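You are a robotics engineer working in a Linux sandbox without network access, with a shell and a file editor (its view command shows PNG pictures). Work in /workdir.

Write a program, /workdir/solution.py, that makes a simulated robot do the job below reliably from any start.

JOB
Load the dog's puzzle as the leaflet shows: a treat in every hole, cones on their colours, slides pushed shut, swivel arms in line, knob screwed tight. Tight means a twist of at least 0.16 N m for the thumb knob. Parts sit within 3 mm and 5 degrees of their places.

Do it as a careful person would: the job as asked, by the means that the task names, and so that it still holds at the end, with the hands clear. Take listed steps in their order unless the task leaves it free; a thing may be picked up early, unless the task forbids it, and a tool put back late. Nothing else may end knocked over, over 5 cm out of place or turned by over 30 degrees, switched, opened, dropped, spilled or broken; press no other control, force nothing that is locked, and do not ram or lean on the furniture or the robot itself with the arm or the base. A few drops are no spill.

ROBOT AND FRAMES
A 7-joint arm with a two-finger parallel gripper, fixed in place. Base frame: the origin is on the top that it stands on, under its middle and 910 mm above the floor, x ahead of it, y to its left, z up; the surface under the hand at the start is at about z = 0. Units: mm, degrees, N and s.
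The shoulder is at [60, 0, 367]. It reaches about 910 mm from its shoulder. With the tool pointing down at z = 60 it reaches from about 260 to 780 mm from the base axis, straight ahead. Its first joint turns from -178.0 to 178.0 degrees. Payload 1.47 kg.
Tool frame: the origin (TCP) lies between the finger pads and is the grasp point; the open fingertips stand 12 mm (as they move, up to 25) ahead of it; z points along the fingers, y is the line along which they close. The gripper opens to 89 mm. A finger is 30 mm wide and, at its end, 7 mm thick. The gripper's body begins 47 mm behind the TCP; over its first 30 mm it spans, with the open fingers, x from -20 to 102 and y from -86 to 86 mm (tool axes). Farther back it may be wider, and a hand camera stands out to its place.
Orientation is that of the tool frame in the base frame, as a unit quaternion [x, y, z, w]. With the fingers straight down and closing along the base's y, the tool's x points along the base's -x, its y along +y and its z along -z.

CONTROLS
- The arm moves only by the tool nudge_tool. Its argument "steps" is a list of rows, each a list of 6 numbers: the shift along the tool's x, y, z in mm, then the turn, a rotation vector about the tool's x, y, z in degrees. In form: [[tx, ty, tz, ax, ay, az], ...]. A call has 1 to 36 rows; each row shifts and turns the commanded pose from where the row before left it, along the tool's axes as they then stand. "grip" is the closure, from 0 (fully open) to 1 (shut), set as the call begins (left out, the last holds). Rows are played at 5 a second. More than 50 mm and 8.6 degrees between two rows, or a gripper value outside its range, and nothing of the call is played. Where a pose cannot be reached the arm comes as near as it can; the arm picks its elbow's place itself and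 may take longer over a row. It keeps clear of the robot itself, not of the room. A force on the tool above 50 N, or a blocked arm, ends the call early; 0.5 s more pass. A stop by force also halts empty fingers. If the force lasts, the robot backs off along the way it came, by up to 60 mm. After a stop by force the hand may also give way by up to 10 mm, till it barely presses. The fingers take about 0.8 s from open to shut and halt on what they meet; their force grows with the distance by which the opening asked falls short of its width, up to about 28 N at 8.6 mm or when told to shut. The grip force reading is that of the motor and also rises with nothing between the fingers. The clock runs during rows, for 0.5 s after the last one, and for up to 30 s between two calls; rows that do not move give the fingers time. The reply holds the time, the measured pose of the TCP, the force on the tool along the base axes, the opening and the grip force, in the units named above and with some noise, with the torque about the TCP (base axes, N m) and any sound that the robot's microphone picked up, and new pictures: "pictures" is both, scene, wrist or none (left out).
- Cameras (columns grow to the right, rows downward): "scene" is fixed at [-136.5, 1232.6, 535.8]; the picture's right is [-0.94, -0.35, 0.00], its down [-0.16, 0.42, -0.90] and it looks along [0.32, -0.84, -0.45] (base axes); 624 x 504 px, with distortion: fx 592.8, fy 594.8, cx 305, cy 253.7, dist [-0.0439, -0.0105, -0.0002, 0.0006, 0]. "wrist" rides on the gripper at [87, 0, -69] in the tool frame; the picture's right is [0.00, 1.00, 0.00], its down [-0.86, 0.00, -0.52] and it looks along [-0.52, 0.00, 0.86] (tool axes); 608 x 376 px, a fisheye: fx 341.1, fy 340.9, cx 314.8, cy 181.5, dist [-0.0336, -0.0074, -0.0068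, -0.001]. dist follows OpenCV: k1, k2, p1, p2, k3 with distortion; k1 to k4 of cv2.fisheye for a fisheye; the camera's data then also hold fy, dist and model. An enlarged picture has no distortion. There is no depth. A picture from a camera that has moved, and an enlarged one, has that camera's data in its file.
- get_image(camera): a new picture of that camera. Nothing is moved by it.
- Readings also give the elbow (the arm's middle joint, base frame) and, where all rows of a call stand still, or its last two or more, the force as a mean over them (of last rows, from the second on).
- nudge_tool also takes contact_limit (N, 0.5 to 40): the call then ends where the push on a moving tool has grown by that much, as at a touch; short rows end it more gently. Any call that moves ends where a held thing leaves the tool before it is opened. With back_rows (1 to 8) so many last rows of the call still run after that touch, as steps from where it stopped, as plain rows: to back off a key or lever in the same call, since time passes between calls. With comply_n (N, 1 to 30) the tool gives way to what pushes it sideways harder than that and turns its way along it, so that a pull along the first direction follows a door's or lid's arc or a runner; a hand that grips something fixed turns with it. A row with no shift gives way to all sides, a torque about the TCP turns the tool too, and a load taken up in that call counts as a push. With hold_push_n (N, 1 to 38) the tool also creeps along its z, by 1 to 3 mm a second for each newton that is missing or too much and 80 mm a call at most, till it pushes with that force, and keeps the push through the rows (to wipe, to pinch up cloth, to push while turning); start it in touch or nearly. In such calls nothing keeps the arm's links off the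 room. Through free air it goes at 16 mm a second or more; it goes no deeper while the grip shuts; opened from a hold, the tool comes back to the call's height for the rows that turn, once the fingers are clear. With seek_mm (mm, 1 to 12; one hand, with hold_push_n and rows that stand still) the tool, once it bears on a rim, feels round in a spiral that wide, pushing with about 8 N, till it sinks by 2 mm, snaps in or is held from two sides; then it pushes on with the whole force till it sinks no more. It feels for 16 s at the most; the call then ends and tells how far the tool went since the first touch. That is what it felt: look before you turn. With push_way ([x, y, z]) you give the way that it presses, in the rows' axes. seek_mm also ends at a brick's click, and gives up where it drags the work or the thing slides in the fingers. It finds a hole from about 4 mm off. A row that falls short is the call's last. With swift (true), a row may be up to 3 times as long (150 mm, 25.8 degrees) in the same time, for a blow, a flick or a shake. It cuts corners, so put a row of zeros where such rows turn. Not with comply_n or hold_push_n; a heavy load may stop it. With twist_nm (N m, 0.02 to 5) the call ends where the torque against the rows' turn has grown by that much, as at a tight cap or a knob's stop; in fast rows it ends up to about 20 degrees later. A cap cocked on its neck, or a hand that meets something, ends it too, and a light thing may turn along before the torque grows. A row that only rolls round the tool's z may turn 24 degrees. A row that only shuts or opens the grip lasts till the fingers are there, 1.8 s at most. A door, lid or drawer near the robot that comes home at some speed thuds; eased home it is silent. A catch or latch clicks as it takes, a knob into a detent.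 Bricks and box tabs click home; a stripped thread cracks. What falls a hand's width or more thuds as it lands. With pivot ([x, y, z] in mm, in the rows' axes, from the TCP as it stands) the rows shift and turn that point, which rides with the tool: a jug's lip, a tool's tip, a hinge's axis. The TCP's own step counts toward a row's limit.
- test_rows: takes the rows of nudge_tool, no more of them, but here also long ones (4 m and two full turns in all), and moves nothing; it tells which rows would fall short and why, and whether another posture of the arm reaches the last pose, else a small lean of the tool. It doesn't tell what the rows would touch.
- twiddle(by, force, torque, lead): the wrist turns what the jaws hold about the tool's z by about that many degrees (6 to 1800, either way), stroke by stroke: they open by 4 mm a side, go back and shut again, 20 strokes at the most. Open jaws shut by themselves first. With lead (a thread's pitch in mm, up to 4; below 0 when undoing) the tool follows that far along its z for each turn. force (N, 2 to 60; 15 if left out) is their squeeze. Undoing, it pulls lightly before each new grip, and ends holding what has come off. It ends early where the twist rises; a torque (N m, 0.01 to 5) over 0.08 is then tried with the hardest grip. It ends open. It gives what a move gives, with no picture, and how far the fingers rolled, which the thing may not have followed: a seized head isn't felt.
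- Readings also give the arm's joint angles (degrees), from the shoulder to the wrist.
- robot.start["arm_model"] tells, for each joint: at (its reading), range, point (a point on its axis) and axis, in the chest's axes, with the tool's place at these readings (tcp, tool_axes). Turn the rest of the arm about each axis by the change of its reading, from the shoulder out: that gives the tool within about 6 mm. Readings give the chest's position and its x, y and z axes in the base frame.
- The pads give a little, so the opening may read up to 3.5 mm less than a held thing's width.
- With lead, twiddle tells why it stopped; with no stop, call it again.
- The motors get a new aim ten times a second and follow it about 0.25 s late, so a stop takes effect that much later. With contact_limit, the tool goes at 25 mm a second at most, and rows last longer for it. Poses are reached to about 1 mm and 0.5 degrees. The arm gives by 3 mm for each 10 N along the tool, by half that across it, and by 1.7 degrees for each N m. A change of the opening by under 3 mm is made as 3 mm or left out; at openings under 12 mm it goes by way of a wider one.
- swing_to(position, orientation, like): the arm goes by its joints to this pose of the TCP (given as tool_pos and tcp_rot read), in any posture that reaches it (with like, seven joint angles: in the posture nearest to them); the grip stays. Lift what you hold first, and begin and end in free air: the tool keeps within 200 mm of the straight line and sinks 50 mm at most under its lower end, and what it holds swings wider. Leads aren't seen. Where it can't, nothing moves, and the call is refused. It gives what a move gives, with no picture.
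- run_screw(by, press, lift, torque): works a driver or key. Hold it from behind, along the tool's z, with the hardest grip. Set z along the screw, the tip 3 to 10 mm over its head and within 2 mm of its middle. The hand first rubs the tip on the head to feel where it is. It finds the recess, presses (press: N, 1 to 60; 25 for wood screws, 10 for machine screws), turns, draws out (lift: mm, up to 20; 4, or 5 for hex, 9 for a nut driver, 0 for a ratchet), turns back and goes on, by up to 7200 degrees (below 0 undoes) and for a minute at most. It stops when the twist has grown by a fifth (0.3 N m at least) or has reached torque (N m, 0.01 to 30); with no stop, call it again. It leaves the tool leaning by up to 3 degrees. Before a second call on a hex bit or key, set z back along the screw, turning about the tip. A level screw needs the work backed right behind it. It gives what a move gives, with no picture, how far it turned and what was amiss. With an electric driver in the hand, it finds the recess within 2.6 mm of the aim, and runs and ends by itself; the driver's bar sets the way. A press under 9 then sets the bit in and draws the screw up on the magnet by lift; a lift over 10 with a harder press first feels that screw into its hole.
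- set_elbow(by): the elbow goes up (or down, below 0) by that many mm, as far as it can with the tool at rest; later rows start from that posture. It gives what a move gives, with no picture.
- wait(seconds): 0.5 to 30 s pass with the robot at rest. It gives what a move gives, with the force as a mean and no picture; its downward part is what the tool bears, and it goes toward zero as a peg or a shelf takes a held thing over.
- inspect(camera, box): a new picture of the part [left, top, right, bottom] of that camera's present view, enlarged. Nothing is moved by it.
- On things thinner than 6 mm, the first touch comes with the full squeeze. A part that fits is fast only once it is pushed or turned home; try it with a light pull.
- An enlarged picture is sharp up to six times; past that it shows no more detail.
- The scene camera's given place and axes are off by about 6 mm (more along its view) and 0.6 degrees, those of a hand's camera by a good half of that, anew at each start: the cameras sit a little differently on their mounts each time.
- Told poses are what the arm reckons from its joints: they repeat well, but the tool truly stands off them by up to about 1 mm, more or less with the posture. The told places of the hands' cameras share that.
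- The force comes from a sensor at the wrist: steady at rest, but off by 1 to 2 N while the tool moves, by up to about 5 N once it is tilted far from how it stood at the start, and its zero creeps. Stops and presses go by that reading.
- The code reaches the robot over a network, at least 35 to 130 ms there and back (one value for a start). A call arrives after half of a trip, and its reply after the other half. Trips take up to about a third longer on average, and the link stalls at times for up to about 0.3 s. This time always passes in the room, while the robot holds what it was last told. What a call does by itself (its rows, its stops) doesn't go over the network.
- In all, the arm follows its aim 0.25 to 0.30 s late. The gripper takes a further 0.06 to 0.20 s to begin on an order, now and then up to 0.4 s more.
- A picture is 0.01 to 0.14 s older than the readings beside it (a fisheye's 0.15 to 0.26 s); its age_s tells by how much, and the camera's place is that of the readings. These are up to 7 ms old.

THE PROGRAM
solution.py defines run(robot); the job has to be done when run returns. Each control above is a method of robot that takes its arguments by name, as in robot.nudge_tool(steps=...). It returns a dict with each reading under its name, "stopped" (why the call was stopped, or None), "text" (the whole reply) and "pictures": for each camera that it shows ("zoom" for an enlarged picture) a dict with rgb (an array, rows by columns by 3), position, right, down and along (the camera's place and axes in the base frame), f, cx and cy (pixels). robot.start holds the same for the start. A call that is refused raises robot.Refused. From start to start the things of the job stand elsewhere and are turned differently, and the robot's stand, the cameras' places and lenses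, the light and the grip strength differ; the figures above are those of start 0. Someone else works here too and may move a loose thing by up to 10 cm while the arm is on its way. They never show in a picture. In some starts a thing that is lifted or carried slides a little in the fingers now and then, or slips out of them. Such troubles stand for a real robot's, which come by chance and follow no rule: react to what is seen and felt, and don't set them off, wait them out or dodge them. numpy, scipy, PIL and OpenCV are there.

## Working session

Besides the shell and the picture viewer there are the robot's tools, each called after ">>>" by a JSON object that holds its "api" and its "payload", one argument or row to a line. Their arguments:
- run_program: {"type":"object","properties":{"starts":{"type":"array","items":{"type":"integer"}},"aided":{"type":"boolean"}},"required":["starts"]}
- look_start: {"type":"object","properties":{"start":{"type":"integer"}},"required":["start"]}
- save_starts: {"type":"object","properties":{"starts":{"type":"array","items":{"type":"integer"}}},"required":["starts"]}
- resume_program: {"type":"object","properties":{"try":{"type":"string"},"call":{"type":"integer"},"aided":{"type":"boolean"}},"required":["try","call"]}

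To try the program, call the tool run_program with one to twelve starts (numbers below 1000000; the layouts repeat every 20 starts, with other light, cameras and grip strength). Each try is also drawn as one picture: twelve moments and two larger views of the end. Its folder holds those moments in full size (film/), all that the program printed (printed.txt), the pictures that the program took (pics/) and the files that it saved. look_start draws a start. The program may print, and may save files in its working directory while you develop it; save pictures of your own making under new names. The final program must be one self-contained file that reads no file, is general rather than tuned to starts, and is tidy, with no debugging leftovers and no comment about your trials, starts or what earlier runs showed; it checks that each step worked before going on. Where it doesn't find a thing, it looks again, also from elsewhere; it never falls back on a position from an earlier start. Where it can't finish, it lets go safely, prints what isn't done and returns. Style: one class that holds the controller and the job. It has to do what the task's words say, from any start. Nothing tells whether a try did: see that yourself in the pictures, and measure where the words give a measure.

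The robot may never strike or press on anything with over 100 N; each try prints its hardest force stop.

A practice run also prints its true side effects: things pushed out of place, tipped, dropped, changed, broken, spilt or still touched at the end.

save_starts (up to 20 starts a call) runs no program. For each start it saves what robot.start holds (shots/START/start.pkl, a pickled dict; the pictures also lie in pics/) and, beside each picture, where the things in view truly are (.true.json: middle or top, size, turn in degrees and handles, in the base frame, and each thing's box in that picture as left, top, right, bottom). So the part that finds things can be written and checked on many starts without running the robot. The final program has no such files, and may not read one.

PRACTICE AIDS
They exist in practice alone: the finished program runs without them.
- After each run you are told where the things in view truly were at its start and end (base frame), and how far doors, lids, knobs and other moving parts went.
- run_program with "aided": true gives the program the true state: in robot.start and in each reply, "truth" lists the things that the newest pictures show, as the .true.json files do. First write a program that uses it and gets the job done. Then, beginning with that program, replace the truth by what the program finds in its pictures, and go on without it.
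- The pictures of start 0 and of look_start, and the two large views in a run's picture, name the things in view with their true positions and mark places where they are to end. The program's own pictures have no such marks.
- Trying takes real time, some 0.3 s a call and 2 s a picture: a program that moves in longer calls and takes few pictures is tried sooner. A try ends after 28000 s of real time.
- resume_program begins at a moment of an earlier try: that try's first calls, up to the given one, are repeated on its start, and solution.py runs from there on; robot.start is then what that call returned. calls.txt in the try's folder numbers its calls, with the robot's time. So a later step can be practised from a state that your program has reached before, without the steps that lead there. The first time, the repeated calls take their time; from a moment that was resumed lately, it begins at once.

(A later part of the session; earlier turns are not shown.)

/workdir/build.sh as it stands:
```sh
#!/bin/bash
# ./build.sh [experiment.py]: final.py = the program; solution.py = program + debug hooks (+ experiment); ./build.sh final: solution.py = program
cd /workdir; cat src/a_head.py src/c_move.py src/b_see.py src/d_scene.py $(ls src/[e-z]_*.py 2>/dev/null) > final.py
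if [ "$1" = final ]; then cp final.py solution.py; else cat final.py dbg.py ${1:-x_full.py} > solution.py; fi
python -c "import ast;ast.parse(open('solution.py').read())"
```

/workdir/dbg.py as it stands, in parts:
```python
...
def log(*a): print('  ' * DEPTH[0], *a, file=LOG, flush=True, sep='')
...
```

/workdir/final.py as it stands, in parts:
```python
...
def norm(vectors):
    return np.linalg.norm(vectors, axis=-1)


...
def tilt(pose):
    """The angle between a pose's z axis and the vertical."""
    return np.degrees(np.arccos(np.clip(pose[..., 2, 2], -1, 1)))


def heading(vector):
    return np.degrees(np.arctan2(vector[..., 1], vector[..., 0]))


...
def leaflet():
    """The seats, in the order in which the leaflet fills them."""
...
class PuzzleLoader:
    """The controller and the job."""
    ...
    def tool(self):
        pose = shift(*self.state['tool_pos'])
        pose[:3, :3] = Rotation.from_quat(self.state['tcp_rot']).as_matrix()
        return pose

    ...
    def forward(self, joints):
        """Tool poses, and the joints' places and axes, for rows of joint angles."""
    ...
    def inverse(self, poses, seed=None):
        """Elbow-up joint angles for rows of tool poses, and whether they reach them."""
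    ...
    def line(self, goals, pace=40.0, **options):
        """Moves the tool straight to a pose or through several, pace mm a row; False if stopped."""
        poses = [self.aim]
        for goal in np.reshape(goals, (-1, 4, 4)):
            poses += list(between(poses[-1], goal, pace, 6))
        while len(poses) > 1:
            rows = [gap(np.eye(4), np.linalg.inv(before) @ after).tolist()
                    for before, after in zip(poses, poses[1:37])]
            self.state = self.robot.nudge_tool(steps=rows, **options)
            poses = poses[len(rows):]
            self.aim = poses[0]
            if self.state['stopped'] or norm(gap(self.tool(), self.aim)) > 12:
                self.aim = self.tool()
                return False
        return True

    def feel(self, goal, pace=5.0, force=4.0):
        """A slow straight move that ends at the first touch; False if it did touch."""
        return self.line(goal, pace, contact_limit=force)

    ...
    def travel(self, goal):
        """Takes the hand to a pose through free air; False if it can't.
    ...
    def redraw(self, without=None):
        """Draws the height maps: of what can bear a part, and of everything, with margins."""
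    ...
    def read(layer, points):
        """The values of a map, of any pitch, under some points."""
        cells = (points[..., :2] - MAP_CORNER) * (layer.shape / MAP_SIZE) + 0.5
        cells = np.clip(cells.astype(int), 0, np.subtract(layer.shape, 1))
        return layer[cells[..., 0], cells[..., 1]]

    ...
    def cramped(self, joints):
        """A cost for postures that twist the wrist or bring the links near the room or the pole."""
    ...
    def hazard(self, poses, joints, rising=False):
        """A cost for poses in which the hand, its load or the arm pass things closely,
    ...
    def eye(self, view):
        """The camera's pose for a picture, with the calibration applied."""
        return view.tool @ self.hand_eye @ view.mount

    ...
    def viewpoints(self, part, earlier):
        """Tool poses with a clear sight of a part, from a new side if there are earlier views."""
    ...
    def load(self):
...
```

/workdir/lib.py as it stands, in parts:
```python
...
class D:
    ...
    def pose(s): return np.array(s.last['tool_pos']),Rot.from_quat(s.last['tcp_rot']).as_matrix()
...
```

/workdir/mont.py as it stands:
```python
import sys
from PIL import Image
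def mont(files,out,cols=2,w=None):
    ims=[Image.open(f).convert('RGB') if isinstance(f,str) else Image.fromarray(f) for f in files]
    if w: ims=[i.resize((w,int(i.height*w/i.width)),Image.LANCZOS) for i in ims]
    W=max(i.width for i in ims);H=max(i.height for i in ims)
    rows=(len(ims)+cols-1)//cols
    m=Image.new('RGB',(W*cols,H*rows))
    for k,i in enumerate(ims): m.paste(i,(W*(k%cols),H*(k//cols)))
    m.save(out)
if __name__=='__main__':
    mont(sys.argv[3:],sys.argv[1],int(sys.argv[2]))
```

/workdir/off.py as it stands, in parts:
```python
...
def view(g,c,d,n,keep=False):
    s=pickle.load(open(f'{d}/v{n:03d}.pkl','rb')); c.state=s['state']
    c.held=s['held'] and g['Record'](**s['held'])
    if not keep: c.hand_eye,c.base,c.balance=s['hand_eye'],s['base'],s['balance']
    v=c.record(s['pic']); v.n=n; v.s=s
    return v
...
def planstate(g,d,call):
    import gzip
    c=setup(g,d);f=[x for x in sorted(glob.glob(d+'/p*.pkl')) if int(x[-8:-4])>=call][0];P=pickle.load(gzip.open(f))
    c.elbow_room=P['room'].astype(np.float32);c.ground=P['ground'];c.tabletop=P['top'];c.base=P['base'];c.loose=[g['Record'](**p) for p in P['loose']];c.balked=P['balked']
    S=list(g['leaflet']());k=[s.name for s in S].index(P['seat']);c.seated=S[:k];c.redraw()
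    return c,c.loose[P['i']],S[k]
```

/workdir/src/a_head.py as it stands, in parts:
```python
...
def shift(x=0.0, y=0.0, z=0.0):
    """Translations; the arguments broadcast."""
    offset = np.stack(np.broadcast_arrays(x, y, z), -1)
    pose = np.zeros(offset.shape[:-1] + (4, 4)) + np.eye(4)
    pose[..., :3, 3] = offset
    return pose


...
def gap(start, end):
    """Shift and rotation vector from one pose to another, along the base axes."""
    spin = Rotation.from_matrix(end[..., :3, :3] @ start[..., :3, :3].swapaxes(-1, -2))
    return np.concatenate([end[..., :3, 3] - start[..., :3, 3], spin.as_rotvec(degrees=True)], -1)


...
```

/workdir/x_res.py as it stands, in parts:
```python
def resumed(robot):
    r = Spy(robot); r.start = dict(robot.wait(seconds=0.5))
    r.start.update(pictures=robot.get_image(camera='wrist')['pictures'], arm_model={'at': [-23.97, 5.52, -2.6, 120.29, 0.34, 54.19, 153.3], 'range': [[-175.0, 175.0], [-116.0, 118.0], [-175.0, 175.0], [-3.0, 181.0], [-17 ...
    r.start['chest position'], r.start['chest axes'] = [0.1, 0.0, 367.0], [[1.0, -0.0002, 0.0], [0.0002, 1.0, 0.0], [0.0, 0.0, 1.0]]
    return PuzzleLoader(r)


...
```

View /workdir/pics/a.png

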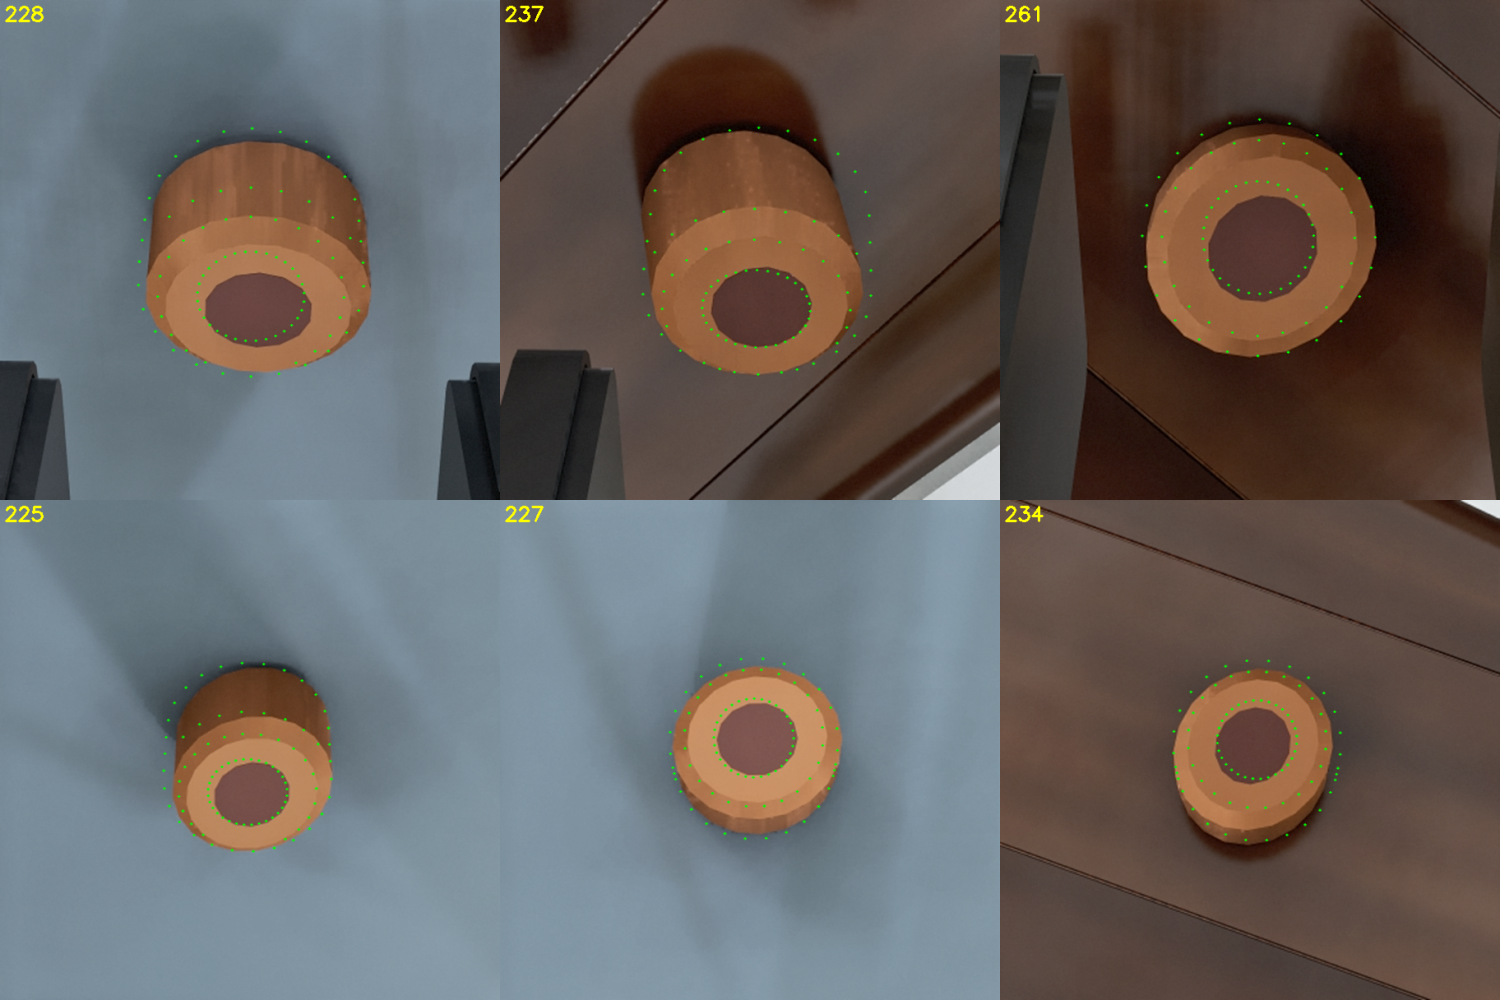

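```bash
cd /workdir && grep -A12 ">pick {kind=treat" runs/056_start141/log.txt | grep ">pick\|g=0.7\|<pick" | sed -e 's/nudge_tool//; s/{cost.*hold=//; s/F\[[^]]*\]//' | cut -c1-150 | head -60
```

```text
  >pick {kind=treat pose=<[132.2 313.   -0.1] y-6.0 t0.0> merit=2.00} <[ 4.4  0.  30.8] y0.0 t10.0> direct=True} @112.2 #71
    . #81  g=0.77 [131.5, 317.5, 30.0]  w21.7 1.6N   
  <pick -> True (0.3)
  >pick {kind=treat pose=<[412.2 319.9   0. ] y-4.2 t0.0> merit=2.00} <[ 0.   0.  31.1] y0.0 t0.0> direct=True} @172.9 #115
    . #124  g=0.77 [411.6, 319.5, 31.6]  w21.1 2.1N   
  <pick -> True (0.2)
  >pick {kind=treat pose=<[237.9 640.1   9.9] y2.7 t0.0> merit=2.00} <[ 0.   0.  31.1] y0.0 t0.0> direct=True} @246.6 #159
    . #169  g=0.77 [237.9, 640.4, 41.2]  w21.1 2.4N   
  <pick -> True (0.4)
  >pick {kind=treat pose=<[322.4 368.2   0.1] y-4.3 t0.0> merit=2.00} <[ 0.   0.  31.1] y0.0 t0.0> direct=True} @306.1 #200
    . #211  g=0.77 [321.7, 367.9, 31.1]  w20.8 12.9N   
  <pick -> True (0.3)
  >pick {kind=treat pose=<[156.7 391.6   0.1] y0.5 t0.0> merit=2.00} <[ 0.   0.  31.1] y0.0 t0.0> direct=True} @361.8 #242
    . #252  g=0.77 [157.1, 391.8, 31.1]  w21.1 3.2N   
  <pick -> True (0.3)
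  >pick {kind=treat pose=<[-14.1 328.9   0. ] y-1.9 t0.0> merit=2.00} <[ 3.6  0.  31.6] y0.0 t20.0> direct=True} @417.8 #284
    . #294  g=0.77 [-13.2, 331.3, 31.6]  w20.8 1.8N   
  <pick -> True (0.3)
  >pick {kind=treat pose=<[313.5 543.5   9.8] y-0.9 t0.0> merit=2.00} <[ 8.   0.  31.1] y0.0 t0.0> direct=True} @1159.7 #750
    . #761  g=0.77 [317.9, 549.7, 41.6]  w20.8 12.8N   
    . #765  g=0.78 [318.0, 549.7, 41.5]  w20.1 0.1N   
    . #769  g=0.78 [318.1, 549.7, 41.5]  w19.5 1.9N   
  <pick -> False (0.3)
  >pick {kind=treat pose=<[458.3 157.    0.1] y-2.6 t0.0> merit=2.00} <[12.4  0.  30.8] y0.0 t10.0> direct=True} @1227.7 #790
    . #800  g=0.77 [447.1, 161.0, 30.7]  w20.5 21.7N   
    . #804  g=0.78 [446.8, 161.5, 30.5]  w20.1 0.0N   
    . #808  g=0.78 [446.8, 161.4, 30.4]  w19.5 1.1N   
  <pick -> False (0.4)
  >pick {kind=treat pose=<[540.2 559.2   0.1] y-3.3 t0.0> merit=2.00} <[ 6.1  0.  31.6] y0.0 t20.0> direct=True} @1313.2 #831
    . #842  g=0.77 [534.1, 561.2, 32.2]  w21.7 2.5N   
  <pick -> True (0.7)
  >pick {kind=treat pose=<[504.6 624.9  -0.4] y2.0 t0.0> merit=2.00} <[ 0.6  0.  31.6] y0.0 t20.0> direct=True} @1415.8 #879
    . #888  g=0.77 [505.0, 625.2, 30.4]  w21.1 2.7N   
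  <pick -> True (0.4)
  >pick {kind=treat pose=<[314.4 543.    9.7] y155.7 t7.3> merit=2.00} <[ 0.   0.  31.1] y0.0 t0.0> direct=True} @1539.1 #965
  <pick -> False (0.5)
  >pick {kind=treat pose=<[459.5 160.1   0.8] y-122.0 t10.0> merit=2.00} <[ 9.4  0.  32.8] y0.0 t10.0> direct=True} @1581.6 #990
  <pick -> False (0.4)
  >pick {kind=treat pose=<[313.6 543.2  11.2] y155.9 t0.0> merit=2.00} <[ 0.   0.  31.1] y0.0 t0.0> direct=True} @1617.3 #1011
  <pick -> False (0.2)
  >pick {kind=treat pose=<[457.7 156.4  -1.1] y69.9 t7.7> merit=2.00} <[-8.2  0.  33.3] y0.0 t40.0> direct=True} @1700.0 #1056
    . #1066  g=0.77 [452.8, 154.5, 33.3]  w21.1 1.8N   
    . #1070  g=0.78 [452.7, 154.6, 33.1]  w19.5 0.0N stopped in row 1: the held thing left the tool; the commanded pose is now the measured one  
    . #1074  g=0.78 [452.7, 154.6, 33.0]  w19.2 1.4N   
  <pick -> False (0.4)
  >pick {kind=treat pose=<[313.6 543.3  10.8] y153.2 t0.0> merit=2.00} <[ 0.   0.  31.1] y0.0 t0.0> direct=True} @1782.5 #1108
  <pick -> False (0.2)
  >pick {kind=treat pose=<[439.4 174.1  -2.3] y97.5 t11.2> merit=2.00} <[-0.6  0.  32.8] y0.0 t10.0> direct=True} @1857.5 #1149
    . #1161  g=0.77 [438.0, 181.4, 29.9]  w20.8 1.5N   
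  <pick -> True (0.5)
  >pick {kind=treat pose=<[313.4 543.2  11.6] y151.7 t0.0> merit=2.00} <[ 0.   0.  31.1] y0.0 t0.0> direct=True} @2104.6 #1303
  <pick -> False (0.2)
  >pick {kind=treat pose=<[312.7 543.   11.1] y154.1 t0.0> merit=2.00} <[ 0.   0.  31.1] y0.0 t0.0> direct=True} @2157.7 #1338
  <pick -> False (0.3)
  >pick {kind=treat pose=<[315.  542.5  10.8] y147.4 t6.4> merit=2.00} <[ 0.   0.  31.1] y0.0 t0.0> direct=True} @2219.5 #1380
  <pick -> False (0.3)
  >pick {kind=treat pose=<[313.6 543.7  10.7] y146.5 t0.0> merit=2.00} <[ 0.   0.  31.1] y0.0 t0.0> direct=True} @2277.7 #1419
  <pick -> False (0.2)
  >pick {kind=treat pose=<[314.9 542.5  10.5] y145.5 t6.9> merit=2.00} <[ 0.   0.  31.1] y0.0 t0.0> direct=True} @2334.1 #1460
    . #1470  g=0.77 [311.6, 544.7, 41.5]  w20.1 0.2N   
```

```bash
cd /workdir && find runs -name log.txt -size +1k | wc -l; cat > spk.py <<'E'
import glob,re,sys,numpy as np
R=[]
for f in sorted(glob.glob('runs/*/log.txt')):
    L=open(f,errors='ignore').read().split('\n')
    for i,l in enumerate(L):
        if '>pick {kind=treat' in l:
            m=re.search(r'hold=<\[\s*(\S+)\s+(\S+)\s+(\S+)\s*\] y(\S+) t([\d.]+)',l)
            if not m: continue
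            g=[]
            for k in L[i+1:i+16]:
                if '<pick' in k: break
                q=re.search(r'g=0\.7\d.* w([\d.]+) ([\d.]+)N',k)
                if q: g.append((float(q[1]),float(q[2])))
            if g:
                x,z,t=float(m[1]),float(m[3]),float(m[5])
                R.append((f[5:17],x,z,t,g))
print(len(R))
for r in R:
    if len(r[4])>1 or r[4][0][1]>5: print(r)
import collections
C=collections.defaultdict(list)
for r in R:
    s=25.1*np.sin(np.radians(r[3])); a=min((abs(abs(r[1]+e*s)-b),b) for e in(1,-1) for b in (0,2.5,5,8,11))[1]
    C[(min(r[3],30),a)].append(r[4][0][1])
for k in sorted(C): print(k,len(C[k]),sum(v>6 for v in C[k]),np.median(C[k]))
E
python spk.py | tail -50
```

```text
99
('042_start106', 8.0, 31.1, 0.0, [(20.4, 0.5), (20.0, 4.0)])
('047_start120', 3.6, 31.6, 20.0, [(20.4, 10.3)])
('047_start121', 3.6, 31.6, 20.0, [(21.2, 6.3)])
('047_start121', 0.0, 31.1, 0.0, [(21.2, 5.8)])
('047_start121', -8.0, 31.1, 0.0, [(21.2, 6.0)])
('047_start125', 4.4, 30.8, 10.0, [(20.8, 9.2)])
('047_start125', -21.8, 16.6, 120.0, [(20.0, 9.5), (19.2, 2.8)])
('047_start125', 0.0, 31.1, 0.0, [(20.0, 0.1), (19.2, 2.7)])
('056_start140', 0.0, 31.1, 0.0, [(21.1, 1.2), (20.8, 3.0)])
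('056_start140', 3.6, 31.6, 20.0, [(19.9, 22.0), (20.4, 0.2), (19.6, 0.9)])
('056_start140', -2.5, 31.1, 0.0, [(20.8, 11.4), (19.9, 0.0), (19.6, 1.4)])
('056_start140', 11.0, 27.1, 0.0, [(20.4, 0.6), (19.9, 1.6)])
('056_start140', 3.6, 31.6, 20.0, [(21.1, 0.9), (19.9, 13.0), (19.2, 1.4)])
('056_start140', -3.6, 31.6, 20.0, [(20.4, 0.2), (19.6, 0.3), (19.6, 0.2)])
('056_start140', 6.1, 31.6, 20.0, [(20.8, 0.1), (20.4, 0.9), (19.9, 1.6)])
('056_start140', 0.0, 31.1, 0.0, [(21.1, 1.1), (19.9, 0.1)])
('056_start141', 0.0, 31.1, 0.0, [(20.8, 12.9)])
('056_start141', 8.0, 31.1, 0.0, [(20.8, 12.8), (20.1, 0.1), (19.5, 1.9)])
('056_start141', 12.4, 30.8, 10.0, [(20.5, 21.7), (20.1, 0.0), (19.5, 1.1)])
('056_start141', -8.2, 33.3, 40.0, [(21.1, 1.8), (19.5, 0.0), (19.2, 1.4)])
('056_start141', 0.0, 31.1, 0.0, [(20.1, 0.2), (20.1, 0.0), (19.5, 1.1)])
('056_start143', 4.4, 30.8, 10.0, [(21.1, 1.3), (21.1, 3.5)])
('056_start143', 0.0, 31.1, 0.0, [(20.3, 0.0), (19.1, 0.1), (19.1, 0.2)])
('056_start145', 0.0, 31.1, 0.0, [(20.7, 16.6), (20.1, 0.2), (20.1, 1.0)])
('056_start145', 3.6, 31.6, 20.0, [(20.4, 18.3)])
('056_start145', -4.6, 31.8, 30.0, [(20.7, 0.0), (20.4, 0.8), (20.1, 2.1)])
('056_start145', -2.5, 31.1, 0.0, [(21.2, 0.8), (20.7, 4.2)])
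('056_start145', -21.8, 16.6, 120.0, [(21.2, 0.8), (22.8, 0.2), (19.6, 1.2)])
('056_start145', 19.3, 24.6, 120.0, [(20.4, 0.2), (19.6, 0.2), (19.2, 1.8)])
('056_start159', 4.4, 30.8, 10.0, [(21.1, 1.3), (21.1, 2.1)])
('056_start159', 0.0, 31.1, 0.0, [(20.7, 17.6)])
('056_start159', 0.0, 31.1, 0.0, [(21.1, 2.1), (20.7, 10.4)])
(0.0, 0) 353 23 3.5
(0.0, 2.5) 29 1 3.6
(0.0, 5) 22 1 3.2
(0.0, 8) 46 3 3.25
(0.0, 11) 5 0 3.3
(10.0, 0) 130 6 3.5
(10.0, 2.5) 36 2 3.2
(10.0, 5) 24 3 3.55
(10.0, 8) 24 2 3.25
(20.0, 0) 8 1 3.7
(20.0, 2.5) 18 1 3.55
(20.0, 5) 73 8 3.3
(20.0, 8) 35 3 3.5
(30, 0) 7 1 2.8
(30, 2.5) 13 2 2.6
(30.0, 5) 1 0 3.4
(30, 8) 29 2 3.4
(30.0, 11) 1 0 3.7
```

```bash
cd /workdir && cat > spk2.py <<'E'
import glob,re,sys,numpy as np,collections
C=collections.defaultdict(list)
for f in sorted(glob.glob('runs/*/log.txt')):
    L=open(f,errors='ignore').read().split('\n')
    for i,l in enumerate(L):
        if '>pick {kind=treat' in l:
            g=[]
            for k in L[i+1:i+16]:
                if '<pick' in k: break
                q=re.search(r'g=(0\.[78]\d).* w([\d.]+) ([\d.]+)N',k)
                if q: g.append((q[1],float(q[2]),float(q[3])))
            if g: C[(g[0][0])].append((g[0][1],g[0][2],len(g),f[5:8]))
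for k in sorted(C):
    a=np.array([r[:3] for r in C[k]]); print(k,sorted({r[3] for r in C[k]})[::4],len(a),'regrips',(a[:,2]>1).sum(),np.histogram(a[:,1],[0,.6,1.3,2,3,4,5,6,7,8,10,14,30])[0])
    print('   ',sorted([(r[1],r[0],r[2]) for r in C[k] if r[1]>7])[::-1])
E
python spk2.py; grep -o "squeeze=[0-9.]*, side=(2, 14)" src_0*/a_head.py
```

```text
0.77 ['056'] 88 regrips 21 [ 6  7 15 43  9  0  0  0  0  0  3  5]
    [(22.0, 19.9, 3), (21.7, 20.5, 3), (18.3, 20.4, 1), (17.6, 20.7, 1), (16.6, 20.7, 3), (12.9, 20.8, 1), (12.8, 20.8, 3), (11.4, 20.8, 3)]
0.78 ['011', '019', '027', '037', '047'] 766 regrips 17 [ 14   7   7 133 374 120  49  33   0  12   9   8]
    [(26.1, 19.7, 1), (25.5, 19.6, 2), (25.1, 19.6, 1), (24.6, 18.4, 2), (24.2, 19.5, 1), (19.1, 20.0, 1), (17.9, 19.9, 1), (15.6, 19.9, 2), (12.7, 20.4, 1), (11.4, 20.7, 1), (10.4, 20.8, 1), (10.4, 20.8, 1), (10.3, 20.4, 1), (10.1, 21.2, 1), (10.1, 20.8, 1), (10.0, 20.5, 1), (10.0, 20.4, 2), (9.9, 20.5, 1), (9.8, 20.8, 1), (9.7, 20.9, 1), (9.7, 20.4, 1), (9.6, 20.9, 1), (9.5, 20.0, 2), (9.2, 20.8, 1), (9.2, 20.7, 1), (8.8, 20.5, 2), (8.8, 20.4, 1), (8.6, 20.5, 1), (8.1, 21.2, 1)]
src_013/a_head.py:squeeze=2.5, side=(2, 14)
src_018/a_head.py:squeeze=2.5, side=(2, 14)
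src_019/a_head.py:squeeze=2.5, side=(2, 14)
src_028/a_head.py:squeeze=2.5, side=(2, 14)
src_037/a_head.py:squeeze=2.5, side=(2, 14)
src_040/a_head.py:squeeze=2.5, side=(2, 14)
src_041/a_head.py:squeeze=2.5, side=(2, 14)
src_047/a_head.py:squeeze=2.5, side=(2, 14)
src_052/a_head.py:squeeze=2.1, side=(2, 14)
```

```bash
cd /workdir && cat > x_t.py <<'E'


def run(robot):
    robot.start.setdefault('pictures', {})
    if 'wrist' not in robot.start['pictures']: robot.start['pictures'] = robot.get_image(camera='wrist')['pictures']
    import pickle
    if 'arm_model' not in robot.start: robot.start['arm_model'] = pickle.load(open('/workdir/shots/0/start.pkl','rb'))['arm_model']
    c = PuzzleLoader(robot)
    j = np.array(c.state['joint angles']); print(j, c.state['tool_pos'], c.state['gripper_width'], c.forward(j[None])[1][0])
    def test(v):
        rows = [gap(np.eye(4), np.linalg.inv(c.aim) @ shift(*v) @ c.aim).tolist()] * 5
        print(v, robot.test_rows(steps=rows)['text'][:330])
    for v in [(0,0,30),(20,0,0),(0,20,0),(0,-20,0),(-10,0,0),(0,0,-20),(10,0,30)]: test(v)
    print(c.feel(shift(z=60) @ c.aim, 30, 10), c.state['text'][:500])
    print(c.feel(shift(x=50) @ c.aim), c.state['tool_pos'], c.state['stopped'])
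    print(c.feel(shift(z=100) @ c.aim), c.state['tool_pos'], c.state['stopped'])
E
cat mkx.sh; cat x_res.py | head -30; ./build.sh x_t.py
```

```text
#!/bin/bash
# mkx.sh SRC CALL LAST 'DROPS dict' ['extra code']
cd /workdir; cat x_res.py > x_tmp.py
cat >> x_tmp.py <<F

def run(robot):
    c, S, k = restored(robot, '$1', $2)
    DROPS.update(${4:-dict()})
    $5
    go_on(c, S, k, $3)
F
./build.sh x_tmp.py


def resumed(robot):
    r = Spy(robot); r.start = dict(robot.wait(seconds=0.5))
    r.start.update(pictures=robot.get_image(camera='wrist')['pictures'], arm_model={'at': [-23.97, 5.52, -2.6, 120.29, 0.34, 54.19, 153.3], 'range': [[-175.0, 175.0], [-116.0, 118.0], [-175.0, 175.0], [-3.0, 181.0], [-175.0, 175.0], [-95.0, 178.0], [-175.0, 175.0]], 'point': [[60.0, 0.0, 0.0], [60.0, 0.0, 0.0], [85.7, -11.4, 291.7], [132.5, -34.8, 286.6], [421.2, -179.9, 149.1], [421.2, -179.9, 149.1], [489.1, -214.0, 52.2]], 'axis': [[0.0, 0.0, 1.0], [0.4063, 0.9137, 0.0], [0.0879, -0.0391, 0.9954], [0.4471, 0.8945, -0.0044], [0.7243, -0.3649, -0.5849], [0.4502, 0.8929, 0.0004], [0.0004, 0.0003, -1.0]], 'slides': [False, False, False, False, False, False, False], 'tcp': [489.2, -214.0, -97.6], 'tool_axes': [[-1.0, 0.0009, -0.0004], [0.0009, 1.0, 0.0003], [0.0004, 0.0003, -1.0]]})
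    r.start['chest position'], r.start['chest axes'] = [0.1, 0.0, 367.0], [[1.0, -0.0002, 0.0], [0.0002, 1.0, 0.0], [0.0, 0.0, 1.0]]
    return PuzzleLoader(r)


def restored(robot, src, call):
    import glob
    c = resumed(robot); d = '/workdir/runs/' + src
    P = pickle.load(gzip.open([x for x in sorted(glob.glob(d + '/p*.pkl')) if int(x[-8:-4]) >= call][0]))
    V = pickle.load(open(d + '/v030.pkl', 'rb'))
    c.elbow_room = P['room'].astype(np.float32); c.ground = P["ground"]; c.tabletop = P['top']
    c.base, c.loose = P['base'], [Record(**p) for p in P['loose']]
    c.hand_eye, c.balance = V['hand_eye'], V['balance']
    S = list(leaflet()); k = [s.name for s in S].index(P['seat']); c.seated = S[:k]
    c.in_view = np.ones((690, 900), bool); c.in_the_open = c.elbow_room > 0; c.redraw(); c.strays.add(S[k].kind)
    return c, S, k


DROPS = {}
_line_up = PuzzleLoader.line_up
def line_up(self, seat, entry):
    k = [s.name for s in leaflet()].index(seat.name)
    if DROPS.get(k):
        dx, dy, h = DROPS[k].pop(0)
        self.travel(shift(*self.base[:3, :2] @ (dx, dy)) @ self.carrying(entry, seat.rim + h))
        self.open_to(PARTS[seat.kind].width + 6); self.state = self.robot.wait(seconds=1)
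```

```bash
cd /workdir && cat x_res.py > x_t.py; cat >> x_t.py <<'E'


def run(robot):
    c = resumed(robot)
    j = np.array(c.state['joint angles']); print(j, c.state['tool_pos'], c.state['gripper_width'], c.forward(j[None])[1][0][3:].tolist().__repr__()[:0], c.forward(j[None])[1][0][3:])
    def test(v):
        rows = [gap(np.eye(4), np.linalg.inv(c.aim) @ shift(*v) @ c.aim).tolist()] * 5
        print(v, robot.test_rows(steps=rows)['text'][:250])
    for v in [(0,0,30),(20,0,0),(0,20,0),(0,-20,0),(-10,0,0),(0,0,-20),(10,0,30)]: test(v)
    print(c.feel(shift(z=60) @ c.aim, 30, 10), c.state['text'][:400])
    print(c.feel(shift(x=50) @ c.aim), c.state['tool_pos'], c.state['stopped'])
    print(c.feel(shift(z=100) @ c.aim), c.state['tool_pos'], c.state['stopped'])
E
./build.sh x_t.py
```

```text
(no output)
```

>>> {"api": "resume_program", "payload": {
  "try": "056_start143",
  "call": 822
}}

```text
start 143: the program ran to its end; ended at 1263 s after 12 calls; force stops 0; side effects: none; picture: runs/057_start143/film.png
truly, at the start (base frame, mm): dog puzzle base middle [220.0, 235.0, 52.0], turned -90.0 degrees; dog treat middle [124.0, 651.0, 18.0], turned 93.0 degrees; dog treat middle [33.0, 531.0, 8.0], turned -110.0 degrees; dog treat middle [228.0, 448.0, 8.0], turned -18.0 degrees; dog treat middle [134.0, 596.0, 18.0], turned 1.0 degrees; dog treat middle [338.0, 517.0, 8.0], turned -22.0 degrees; dog treat middle [427.0, 645.0, 8.0], turned 28.0 degrees; dog treat middle [365.0, 699.0, 18.0], turned 136.0 degrees; dog treat middle [-14.0, 647.0, 8.0], turned -115.0 degrees; dog treat middle [132.0, 723.0, 18.0], turned 87.0 degrees; dog treat middle [398.0, 357.0, 8.0], turned -80.0 degrees; red cone middle [116.0, 451.0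, 25.0], turned -95.0 degrees; yellow cone middle [330.0, 449.0, 25.0], turned 27.0 degrees; green cone middle [13.0, 398.0, 25.0], turned 115.0 degrees; blue cone middle [282.0, 672.0, 35.0], turned 111.0 degrees; slide cover middle [407.0, 25.0, 14.0], turned 79.0 degrees
truly, at the end (base frame, mm): dog puzzle base middle [235.0, 231.0, 52.0], turned -91.0 degrees; dog treat middle [276.0, 196.0, 46.0], turned 96.0 degrees; dog treat middle [275.0, 267.0, 46.0], turned -104.0 degrees; dog treat middle [132.0, 723.0, 18.0], turned 87.0 degrees; dog treat middle [422.0, 271.0, 8.0], turned -81.0 degrees; red cone middle [241.0, 341.0, 49.0], turned -144.0 degrees; yellow cone middle [307.0, 341.0, 49.0], turned 23.0 degrees; green cone middle [305.0, 120.0, 49.0], turned 39.0 degrees; blue cone middle [239.0, 121.0, 49.0], turned 170.0 degrees; slide cover middle [169.0, 313.0, 40.0], turned 89.0 degrees; slide cover middle [169.0, 151.0, 40.0], turned 90.0 degrees; swivel arm middle [210.0, -71.0, 22.0], turned -91.0 degrees; swivel arm middle [275.0, 231.0, 46.0], turned 90.0 degrees; swivel cover middle [356.0, -59.0, 16.0], turned 175.0 degrees; thumb knob middle [248.0, -9.0, 22.0], turned -57.0 degrees; puzzle piece board middle [250.0, -61.0, 5.0], turned -89.0 degrees
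[ -67.8  -79.3   46.   166.1   37.2  100.3 -135.4] [202.4, -27.9, 251.9] 29.2  [[-11.  274.6 457.2]
 [218.   13.  506.5]
 [218.   13.  506.5]
 [235.1 -41.9 397.7]]
(0, 0, 30) would fall short: row 1, 2, 3, 4, 5 (row 1: the arm would meet the robot's body; short by 29.0 mm and 0.0 degrees; another posture of the arm reaches the last pose)
(20, 0, 0) every row is in reach
(0, 20, 0) would fall short: row 1, 2, 3, 4, 5 (row 1: the arm would meet the robot's body; short by 19.0 mm and 0.0 degrees; another posture of the arm reaches the last pose)
(0, -20, 0) every row is in reach
(-10, 0, 0) would fall short: row 1, 2, 3, 4, 5 (row 1: the arm would meet the robot's body; short by 9.0 mm and 0.0 degrees; no clear posture reaches the last pose from here; it does with the tool turned by [7.0, 29.0, 1.0] degrees about the base axes)
(0, 0, -20) would fall short: row 2, 3, 4, 5 (row 2: the arm would meet the robot's body; short by 5.0 mm and 0.0 degrees; another posture of the arm reaches the last pose)
(10, 0, 30) would fall short: row 1, 2, 3, 4, 5 (row 1: the arm would meet the robot's body; short by 18.0 mm and 0.0 degrees; another posture of the arm reaches the last pose)
False t: 1255.5
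tool_pos: [202.5, -27.9, 252.7]
tcp_rot: [0.778, 0.617, -0.056, -0.106]
ft_force: [-0.3, 0.5, 0.0]
wrist_torque: [-0.08, -0.04, 0.0]
gripper_width: 29.2
grasp_force: 0.0
joint angles: [-67.9, -79.1, 45.9, 165.9, 37.0, 100.4, -135.4]
elbow: [-11.0, 274.3, 458.0]
out of reach, approached as far as the arm can: row 1 (row 1: the arm would meet the robot's body; short by 29.0 mm and 0.0 degr
True [252.0, -27.0, 252.6] None
True [252.4, -26.6, 351.9] None
```

```bash
cd /workdir && cat off.py; grep -h "leg " runs/04[2-7]*/log.txt runs/056*/log.txt | grep -v "False <" | sed 's/.*cost //' | awk '$1>400' | cut -c1-80 | sort -rn | head -30; ls runs/056_start143/p0*.pkl | tail -2
```

```text
import numpy as np,pickle,glob,json,cv2,time
from mont import mont
np.set_printoptions(precision=2,suppress=True,linewidth=200)
def survey(i): return pickle.load(open(glob.glob(f'/workdir/runs/00[56]_start{i}/shots.pkl')[0],'rb'))
def truth(i): return json.load(open(f'/workdir/shots/{i%20}/pics/000_scene.true.json'))['things']
def load(c,S):
    from scipy.spatial.transform import Rotation
    V=[]
    for s in S:
        c.state={'tool_pos':s['tool'][0],'tcp_rot':Rotation.from_matrix(s['tool'][1]).as_quat(),'gripper_width':s['w']};V.append(c.record(s))
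    return V
def draw(c,v,model,pose,cover=(),k=1,col=(0,255,0),im=None):
    if im is None: im=cv2.resize((255*(v.rgb/255.)**.6).astype(np.uint8),None,fx=k,fy=k,interpolation=cv2.INTER_CUBIC)
    e=c.outline(model,pose,v,cover)
    for u in (c.project(v,e[:,:3]@pose[:3,:3].T+pose[:3,3])+.5)*k-.5: cv2.circle(im,(int(u[0]*8),int(u[1]*8)),8,col,-1,cv2.LINE_AA,3)
    return im
def setup(g,d,i=None):
    """a PuzzleLoader with a mock robot, for run folder d"""
    i=int(d.split('start')[1].strip('/')) if i is None else i
    class Rb:
        start=pickle.load(open(f'/workdir/shots/{i%20}/start.pkl','rb'))
    return g['PuzzleLoader'](Rb())
def view(g,c,d,n,keep=False):
    s=pickle.load(open(f'{d}/v{n:03d}.pkl','rb')); c.state=s['state']
    c.held=s['held'] and g['Record'](**s['held'])
    if not keep: c.hand_eye,c.base,c.balance=s['hand_eye'],s['base'],s['balance']
    v=c.record(s['pic']); v.n=n; v.s=s
    return v
def sheet(name,ims,cols,size=320):
    ims=[cv2.resize(im,(size,int(size*im.shape[0]/im.shape[1])),interpolation=cv2.INTER_AREA) for im in ims]
    h=max(im.shape[0] for im in ims); rows=-(-len(ims)//cols)
    out=np.zeros((rows*h,cols*size,3),np.uint8)
    for k,im in enumerate(ims): out[k//cols*h:k//cols*h+im.shape[0],k%cols*size:(k%cols+1)*size]=im
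    cv2.imwrite(f'/workdir/pics/{name}.png',out[...,::-1])
def planstate(g,d,call):
    import gzip
    c=setup(g,d);f=[x for x in sorted(glob.glob(d+'/p*.pkl')) if int(x[-8:-4])>=call][0];P=pickle.load(gzip.open(f))
    c.elbow_room=P['room'].astype(np.float32);c.ground=P['ground'];c.tabletop=P['top'];c.base=P['base'];c.loose=[g['Record'](**p) for p in P['loose']];c.balked=P['balked']
    S=list(g['leaflet']());k=[s.name for s in S].index(P['seat']);c.seated=S[:k];c.redraw()
    return c,c.loose[P['i']],S[k]
4073 30s -> True <[413.3 350.5 161.9] y59.2 t133.6>
3244 14s -> True <[494.7 317.5  90.5] y69.2 t127.5>
2230 10s -> True <[475.4 677.6  96. ] y-21.9 t118.9>
2109 5s -> True <[192.5 -45.1 231.4] y72.3 t17.4>
1616 11s -> True <[492.6 323.5  99. ] y-98.1 t44.6>
1582 9s -> True <[357.8 191.  153.8] y100.0 t130.0>
749 2s -> True <[-90.5 413.5 420. ] y110.0 t12.0>
730 3s -> True <[-79.7 521.5 420. ] y105.0 t40.0>
702 3s -> True <[-79.8 521.5 420. ] y105.0 t40.0>
690 3s -> True <[-79.9 521.7 420. ] y105.0 t40.0>
689 3s -> True <[-79.9 521.7 420. ] y105.0 t40.0>
689 2s -> True <[-79.8 521.6 420. ] y105.0 t40.0>
665 9s -> True <[466.6 660.8 440. ] y-10.0 t42.4>
627 3s -> True <[-79.7 521.9 440. ] y105.0 t40.0>
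runs/056_start143/p0723.pkl
runs/056_start143/p0766.pkl
```

```bash
cd /workdir && cat > t62.py <<'E'
from off import *
exec(open('final.py').read());G=globals()
d='runs/056_start143'
c,part,seat=planstate(G,d,766)
S=[pickle.load(open(f'{d}/v{n}.pkl','rb'))['state'] for n in range(189,197,2)]
for s in S:
    c.state=s; p=c.tool(); j,ok=c.inverse(p[None]); print(s['tool_pos'],s['joint angles'],j[0].round(),ok,c.hazard(p[None],j)[0],c.cramped(j),c.cramped(np.array([s['joint angles']])))
# distribution of the elbow angle over all views
J=[]
for f in glob.glob('runs/056_*/v*[02468].pkl'):
    J.append(pickle.load(open(f,'rb'))['state']['joint angles'])
J=np.array(J);print(np.quantile(J,[0,.01,.05,.5,.95,.99,1],axis=0))
E
python t62.py; grep -B3 -A1 "cost [1-4][0-9][0-9][0-9] " runs/04[2-7]*/log.txt runs/056*/log.txt | cut -c6-200 | head -40
```

```text
042_start105/log.txt-  plan {kind=yellow pose=<[510.6 359.3  22. ] y69.2 t92.5> merit=2.00} yellow cone 1 -> {cost=343.29 hold=<[11.3  0.  44.2] y0.0 t40.0> direct=True} (3.5)
042_start105/log.txt-  >pick {kind=yellow pose=<[510.6 359.3  22. ] y69.2 t92.5> merit=2.00} {cost=343.29 hold=<[11.3  0.  44.2] y0.0 t40.0> direct=True} @1001.8 #659
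042_start105/log.txt-    . #660 nudge_tool g=0.44 [434.8, 461.4, 194.2] F[0.8, -0.4, -0.5] w50.4 0.1N   
042_start105/log.txt:    leg straight tight True/12 cost 3244 14s -> True <[494.7 317.5  90.5] y69.2 t127.5>
042_start105/log.txt-    fit pick [v173] 0.94 d[ 1.2  1.   0.1 -0.   0.  -0. ]

042_start105/log.txt-    lower <[495.9 318.6  31.4] y69.2 t127.5> -> False (0.0)
042_start105/log.txt-  <pick -> False (0.5)
042_start105/log.txt-  >check yellow cone @1041.5 #670
042_start105/log.txt:    leg curved tight True/14 cost 1582 9s -> True <[357.8 191.  153.8] y100.0 t130.0>
042_start105/log.txt-    fit see_base [v174] 0.91 d[ 0.2  0.1  0.2  0.  -0.   0. ]

042_start105/log.txt-  plan {kind=yellow pose=<[511.2 359.2  21.9] y69.2 t92.4> merit=2.00} yellow cone 2 -> {cost=342.73 hold=<[-18.2   0.   39.3] y0.0 t130.0> direct=True} (5.5)
042_start105/log.txt-  >pick {kind=yellow pose=<[511.2 359.2  21.9] y69.2 t92.4> merit=2.00} {cost=342.73 hold=<[-18.2   0.   39.3] y0.0 t130.0> direct=True} @1092.6 #699
042_start105/log.txt-    . #700 nudge_tool g=0.44 [419.5, 266.8, 125.5] F[0.9, -0.2, -0.6] w50.4 0.1N   
042_start105/log.txt:    leg straight tight True/9 cost 1616 11s -> True <[492.6 323.5  99. ] y-98.1 t44.6>
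042_start105/log.txt-    fit pick [v184] 0.98 d[ 0.1  2.   0.8  0.  -0.   0. ]

042_start106/log.txt-  >pick {kind=green pose=<[515.7 683.3  21.3] y2.2 t90.1> merit=2.00} {cost=328.74 hold=<[18.2  0.  39.3] y0.0 t130.0> direct=True} @1616.4 #1004
042_start106/log.txt-    . #1005 nudge_tool g=0.44 [479.6, 595.7, 234.0] F[1.0, -0.3, 1.0] w50.8 0.0N   
042_start106/log.txt-    . #1012 nudge_tool g=-1.00 [469.4, 667.5, 215.6] F[0.7, -0.9, 2.1] w50.4 0.1N stopped in row 9: the force on the tool changed by as much as was asked; the commanded pose 
042_start106/log.txt:    leg straight tight True/12 cost 2026 12s -> False <[476.6 677.   98.7] y-10.0 t42.4>
042_start106/log.txt-    travel failed <[476.6 677.   98.7] y-10.0 t42.4>

042_start106/log.txt-  plan {kind=green pose=<[515.8 683.3  21.2] y-177.8 t90.0> merit=2.00} green cone 2 -> {cost=311.95 hold=<[15.9  0.  40.6] y0.0 t30.0> direct=True} (2.7)
042_start106/log.txt-  >pick {kind=green pose=<[515.8 683.3  21.2] y-177.8 t90.0> merit=2.00} {cost=311.95 hold=<[15.9  0.  40.6] y0.0 t30.0> direct=True} @1709.8 #1041
042_start106/log.txt-    . #1042 nudge_tool g=0.44 [478.3, 606.4, 150.1] F[1.1, -0.4, 0.7] w50.8 0.0N   
042_start106/log.txt:    leg curved tight True/40 cost 2230 10s -> True <[475.4 677.6  96. ] y-21.9 t118.9>
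042_start106/log.txt-    fit pick [v283] 0.90 d[ 0.1  0.1 -0.5  0.  -0.  -0. ]

042_start107/log.txt-  >make_room  @427.8 #302
042_start107/log.txt-  <make_room -> None (0.0)
042_start107/log.txt-  >study {kind=treat pose=<[224.6 518.6   9.5] y-4.0 t1.5> merit=1.98} @427.8 #302
042_start107/log.txt:    leg curved tight True/15 cost 4073 30s -> True <[413.3 350.5 161.9] y59.2 t133.6>
042_start107/log.txt-    measure {kind=treat pose=<[224.6 518.6   9.5] y-4.0 t1.5> merit=1.98} [v101,v103] -> 1.00 (0.2)

056_start143/log.txt-  >study {kind=arm pose=<[194.8 -56.8   9.9] y91.0 t0.0> merit=2.00} @1212.9 #799
056_start143/log.txt-    leg curved tight False/28 cost 342 5s -> True <[ 157.6 -126.   208.9] y49.0 t31.4>
056_start143/log.txt-    measure {kind=arm pose=<[194.8 -56.8   9.9] y91.0 t0.0> merit=2.00} [v191,v193] -> 0.18 (1.5)
056_start143/log.txt:    leg curved tight True/12 cost 2109 5s -> True <[192.5 -45.1 231.4] y72.3 t17.4>Traceback (most recent call last):
  File "/workdir/t62.py", line 5, in <module>
    S=[pickle.load(open(f'{d}/v{n}.pkl','rb'))['state'] for n in range(189,197,2)]
                   ~~~~^^^^^^^^^^^^^^^^^^^^^^
FileNotFoundError: [Errno 2] No such file or directory: 'runs/056_start143/v195.pkl'
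```

```bash
cd /workdir && sed -i 's/range(189,197,2)/range(189,195,2)/' t62.py && python t62.py
```

```text
[274.8, 186.4, 129.4] [39.9, -8.7, 1.1, 166.8, 0.9, 21.7, -49.1] [ 41.  -9.   0. 167.   0.  22. -49.] [ True] [0.] [0.] [0.]
[231.8, -57.4, 166.6] [-15.3, -37.1, -0.5, 176.6, -3.9, 50.1, -13.1] [-16. -37.   0. 177.  -4.  50. -13.] [ True] [0.11] [0.11] [0.08]
[150.5, -134.9, 219.7] [-80.4, -30.9, -3.9, 165.3, 18.6, 75.5, -153.0] [ -84.  -31.   -0.  165.   20.   76. -155.] [ True] [0.] [0.] [0.]
[[-126.1   -52.7   -39.7    33.2   -69.1   -42.9  -171.2 ]
 [ -96.58  -43.7   -12.55   49.1   -47.4   -14.04 -169.  ]
 [ -49.6   -27.95   -6.09   74.2   -26.      9.4  -147.54]
 [  34.5    -1.05    0.3   152.25   -0.2    33.7   -16.9 ]
 [  84.93   49.47    8.7   173.     39.89   66.24  122.24]
 [  99.45   67.     19.88  175.8    56.99   77.99  156.3 ]
 [ 106.8    80.1    71.    177.7    79.2    87.8   170.5 ]]
```

```bash
cd /workdir && cat > t63.py <<'E'
from off import *
exec(open('final.py').read());G=globals()
d='runs/056_start143'
c,part,seat=planstate(G,d,766)
vs=[view(G,c,d,n) for n in (191,193)]; c.aim=c.tool(); c.seated=list(leaflet())[:15]
c.loose=[Record(kind=p['kind'],pose=p['pose'],merit=2,misses=0) for p in vs[1].s['loose']]
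part=min([p for p in c.loose if p.kind=='arm'],key=lambda p:norm(p.pose[:2,3]-(195,-57))); print(part.pose[:3,3]); c.redraw()
P=c.viewpoints(part,vs)
for p in P:
    j,ok=c.inverse(p[None]); pl=c.forward(j)[1][0]
    print(p[:3,3],heading(p[:,0]).round(),tilt(p).round(),j[0].round(),'wrist',pl[5],c.hazard(p[None],j)[0])
    R=[]; c.follow=lambda leg:R.append(leg) or True
    c.travel(p); print('   ',[(round(l.cost),l.straight,l.tight,l.poses[-1][:3,3].round().tolist()) for l in R])
E
python t63.py
```

```text
[194.79 -56.75   9.88]
[233.32  10.02 224.56] 60.0 170.0 [ 13. -56.   0. 175.  -8.  68. -44.] wrist [182.07  27.08 477.09] [0.]
    [(77, np.False_, np.False_, [176.0, -103.0, 217.0]), (388, np.False_, np.True_, [187.0, -88.0, 217.0]), (1103, np.False_, np.False_, [209.0, -51.0, 217.0]), (40, np.False_, np.True_, [215.0, -39.0, 218.0]), (0, np.False_, np.False_, [233.0, 10.0, 225.0])]
[213.31  48.57 126.71] -100.0 130.0 [ 49.   7.  -0. 158. -26.  64. 171.] wrist [226.19 189.22 342.95] [0.]
    [(0, np.False_, np.False_, [160.0, -117.0, 209.0]), (44, np.False_, np.True_, [185.0, -51.0, 168.0]), (0, np.False_, np.False_, [189.0, -43.0, 163.0]), (14, np.False_, np.True_, [200.0, -22.0, 153.0]), (0, np.False_, np.False_, [201.0, -19.0, 151.0]), (4, np.False_, np.True_, [204.0, -10.0, 148.0]), (0, np.False_, np.False_, [213.0, 49.0, 127.0])]
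[218.67  78.56 189.73] -100.0 130.0 [ 53.  -3.  -0. 153. -21.  78. 167.] wrist [225.92 220.97 405.08] [0.]
    [(0, np.False_, np.False_, [185.0, -67.0, 204.0]), (0, np.False_, np.False_, [207.0, -9.0, 196.0]), (0, np.False_, np.False_, [219.0, 79.0, 190.0])]
[170.95  78.57 189.73] -80.0 130.0 [ 72. -12.  -0. 163. -21.  77. 166.] wrist [128.79 214.86 405.03] [0.]
    [(0, np.False_, np.False_, [154.0, -131.0, 219.0]), (33, np.False_, np.True_, [178.0, -44.0, 200.0]), (233, np.False_, np.True_, [175.0, 11.0, 191.0]), (253, np.False_, np.True_, [171.0, 79.0, 190.0])]
[253.84  -7.19 224.56] 40.0 170.0 [  4. -46.   0. 170.  -6.  64. -32.] wrist [212.08  11.17 478.74] [0.]
    [(577, np.False_, np.False_, [203.0, -86.0, 215.0]), (444, np.False_, np.False_, [254.0, -7.0, 225.0])]
```

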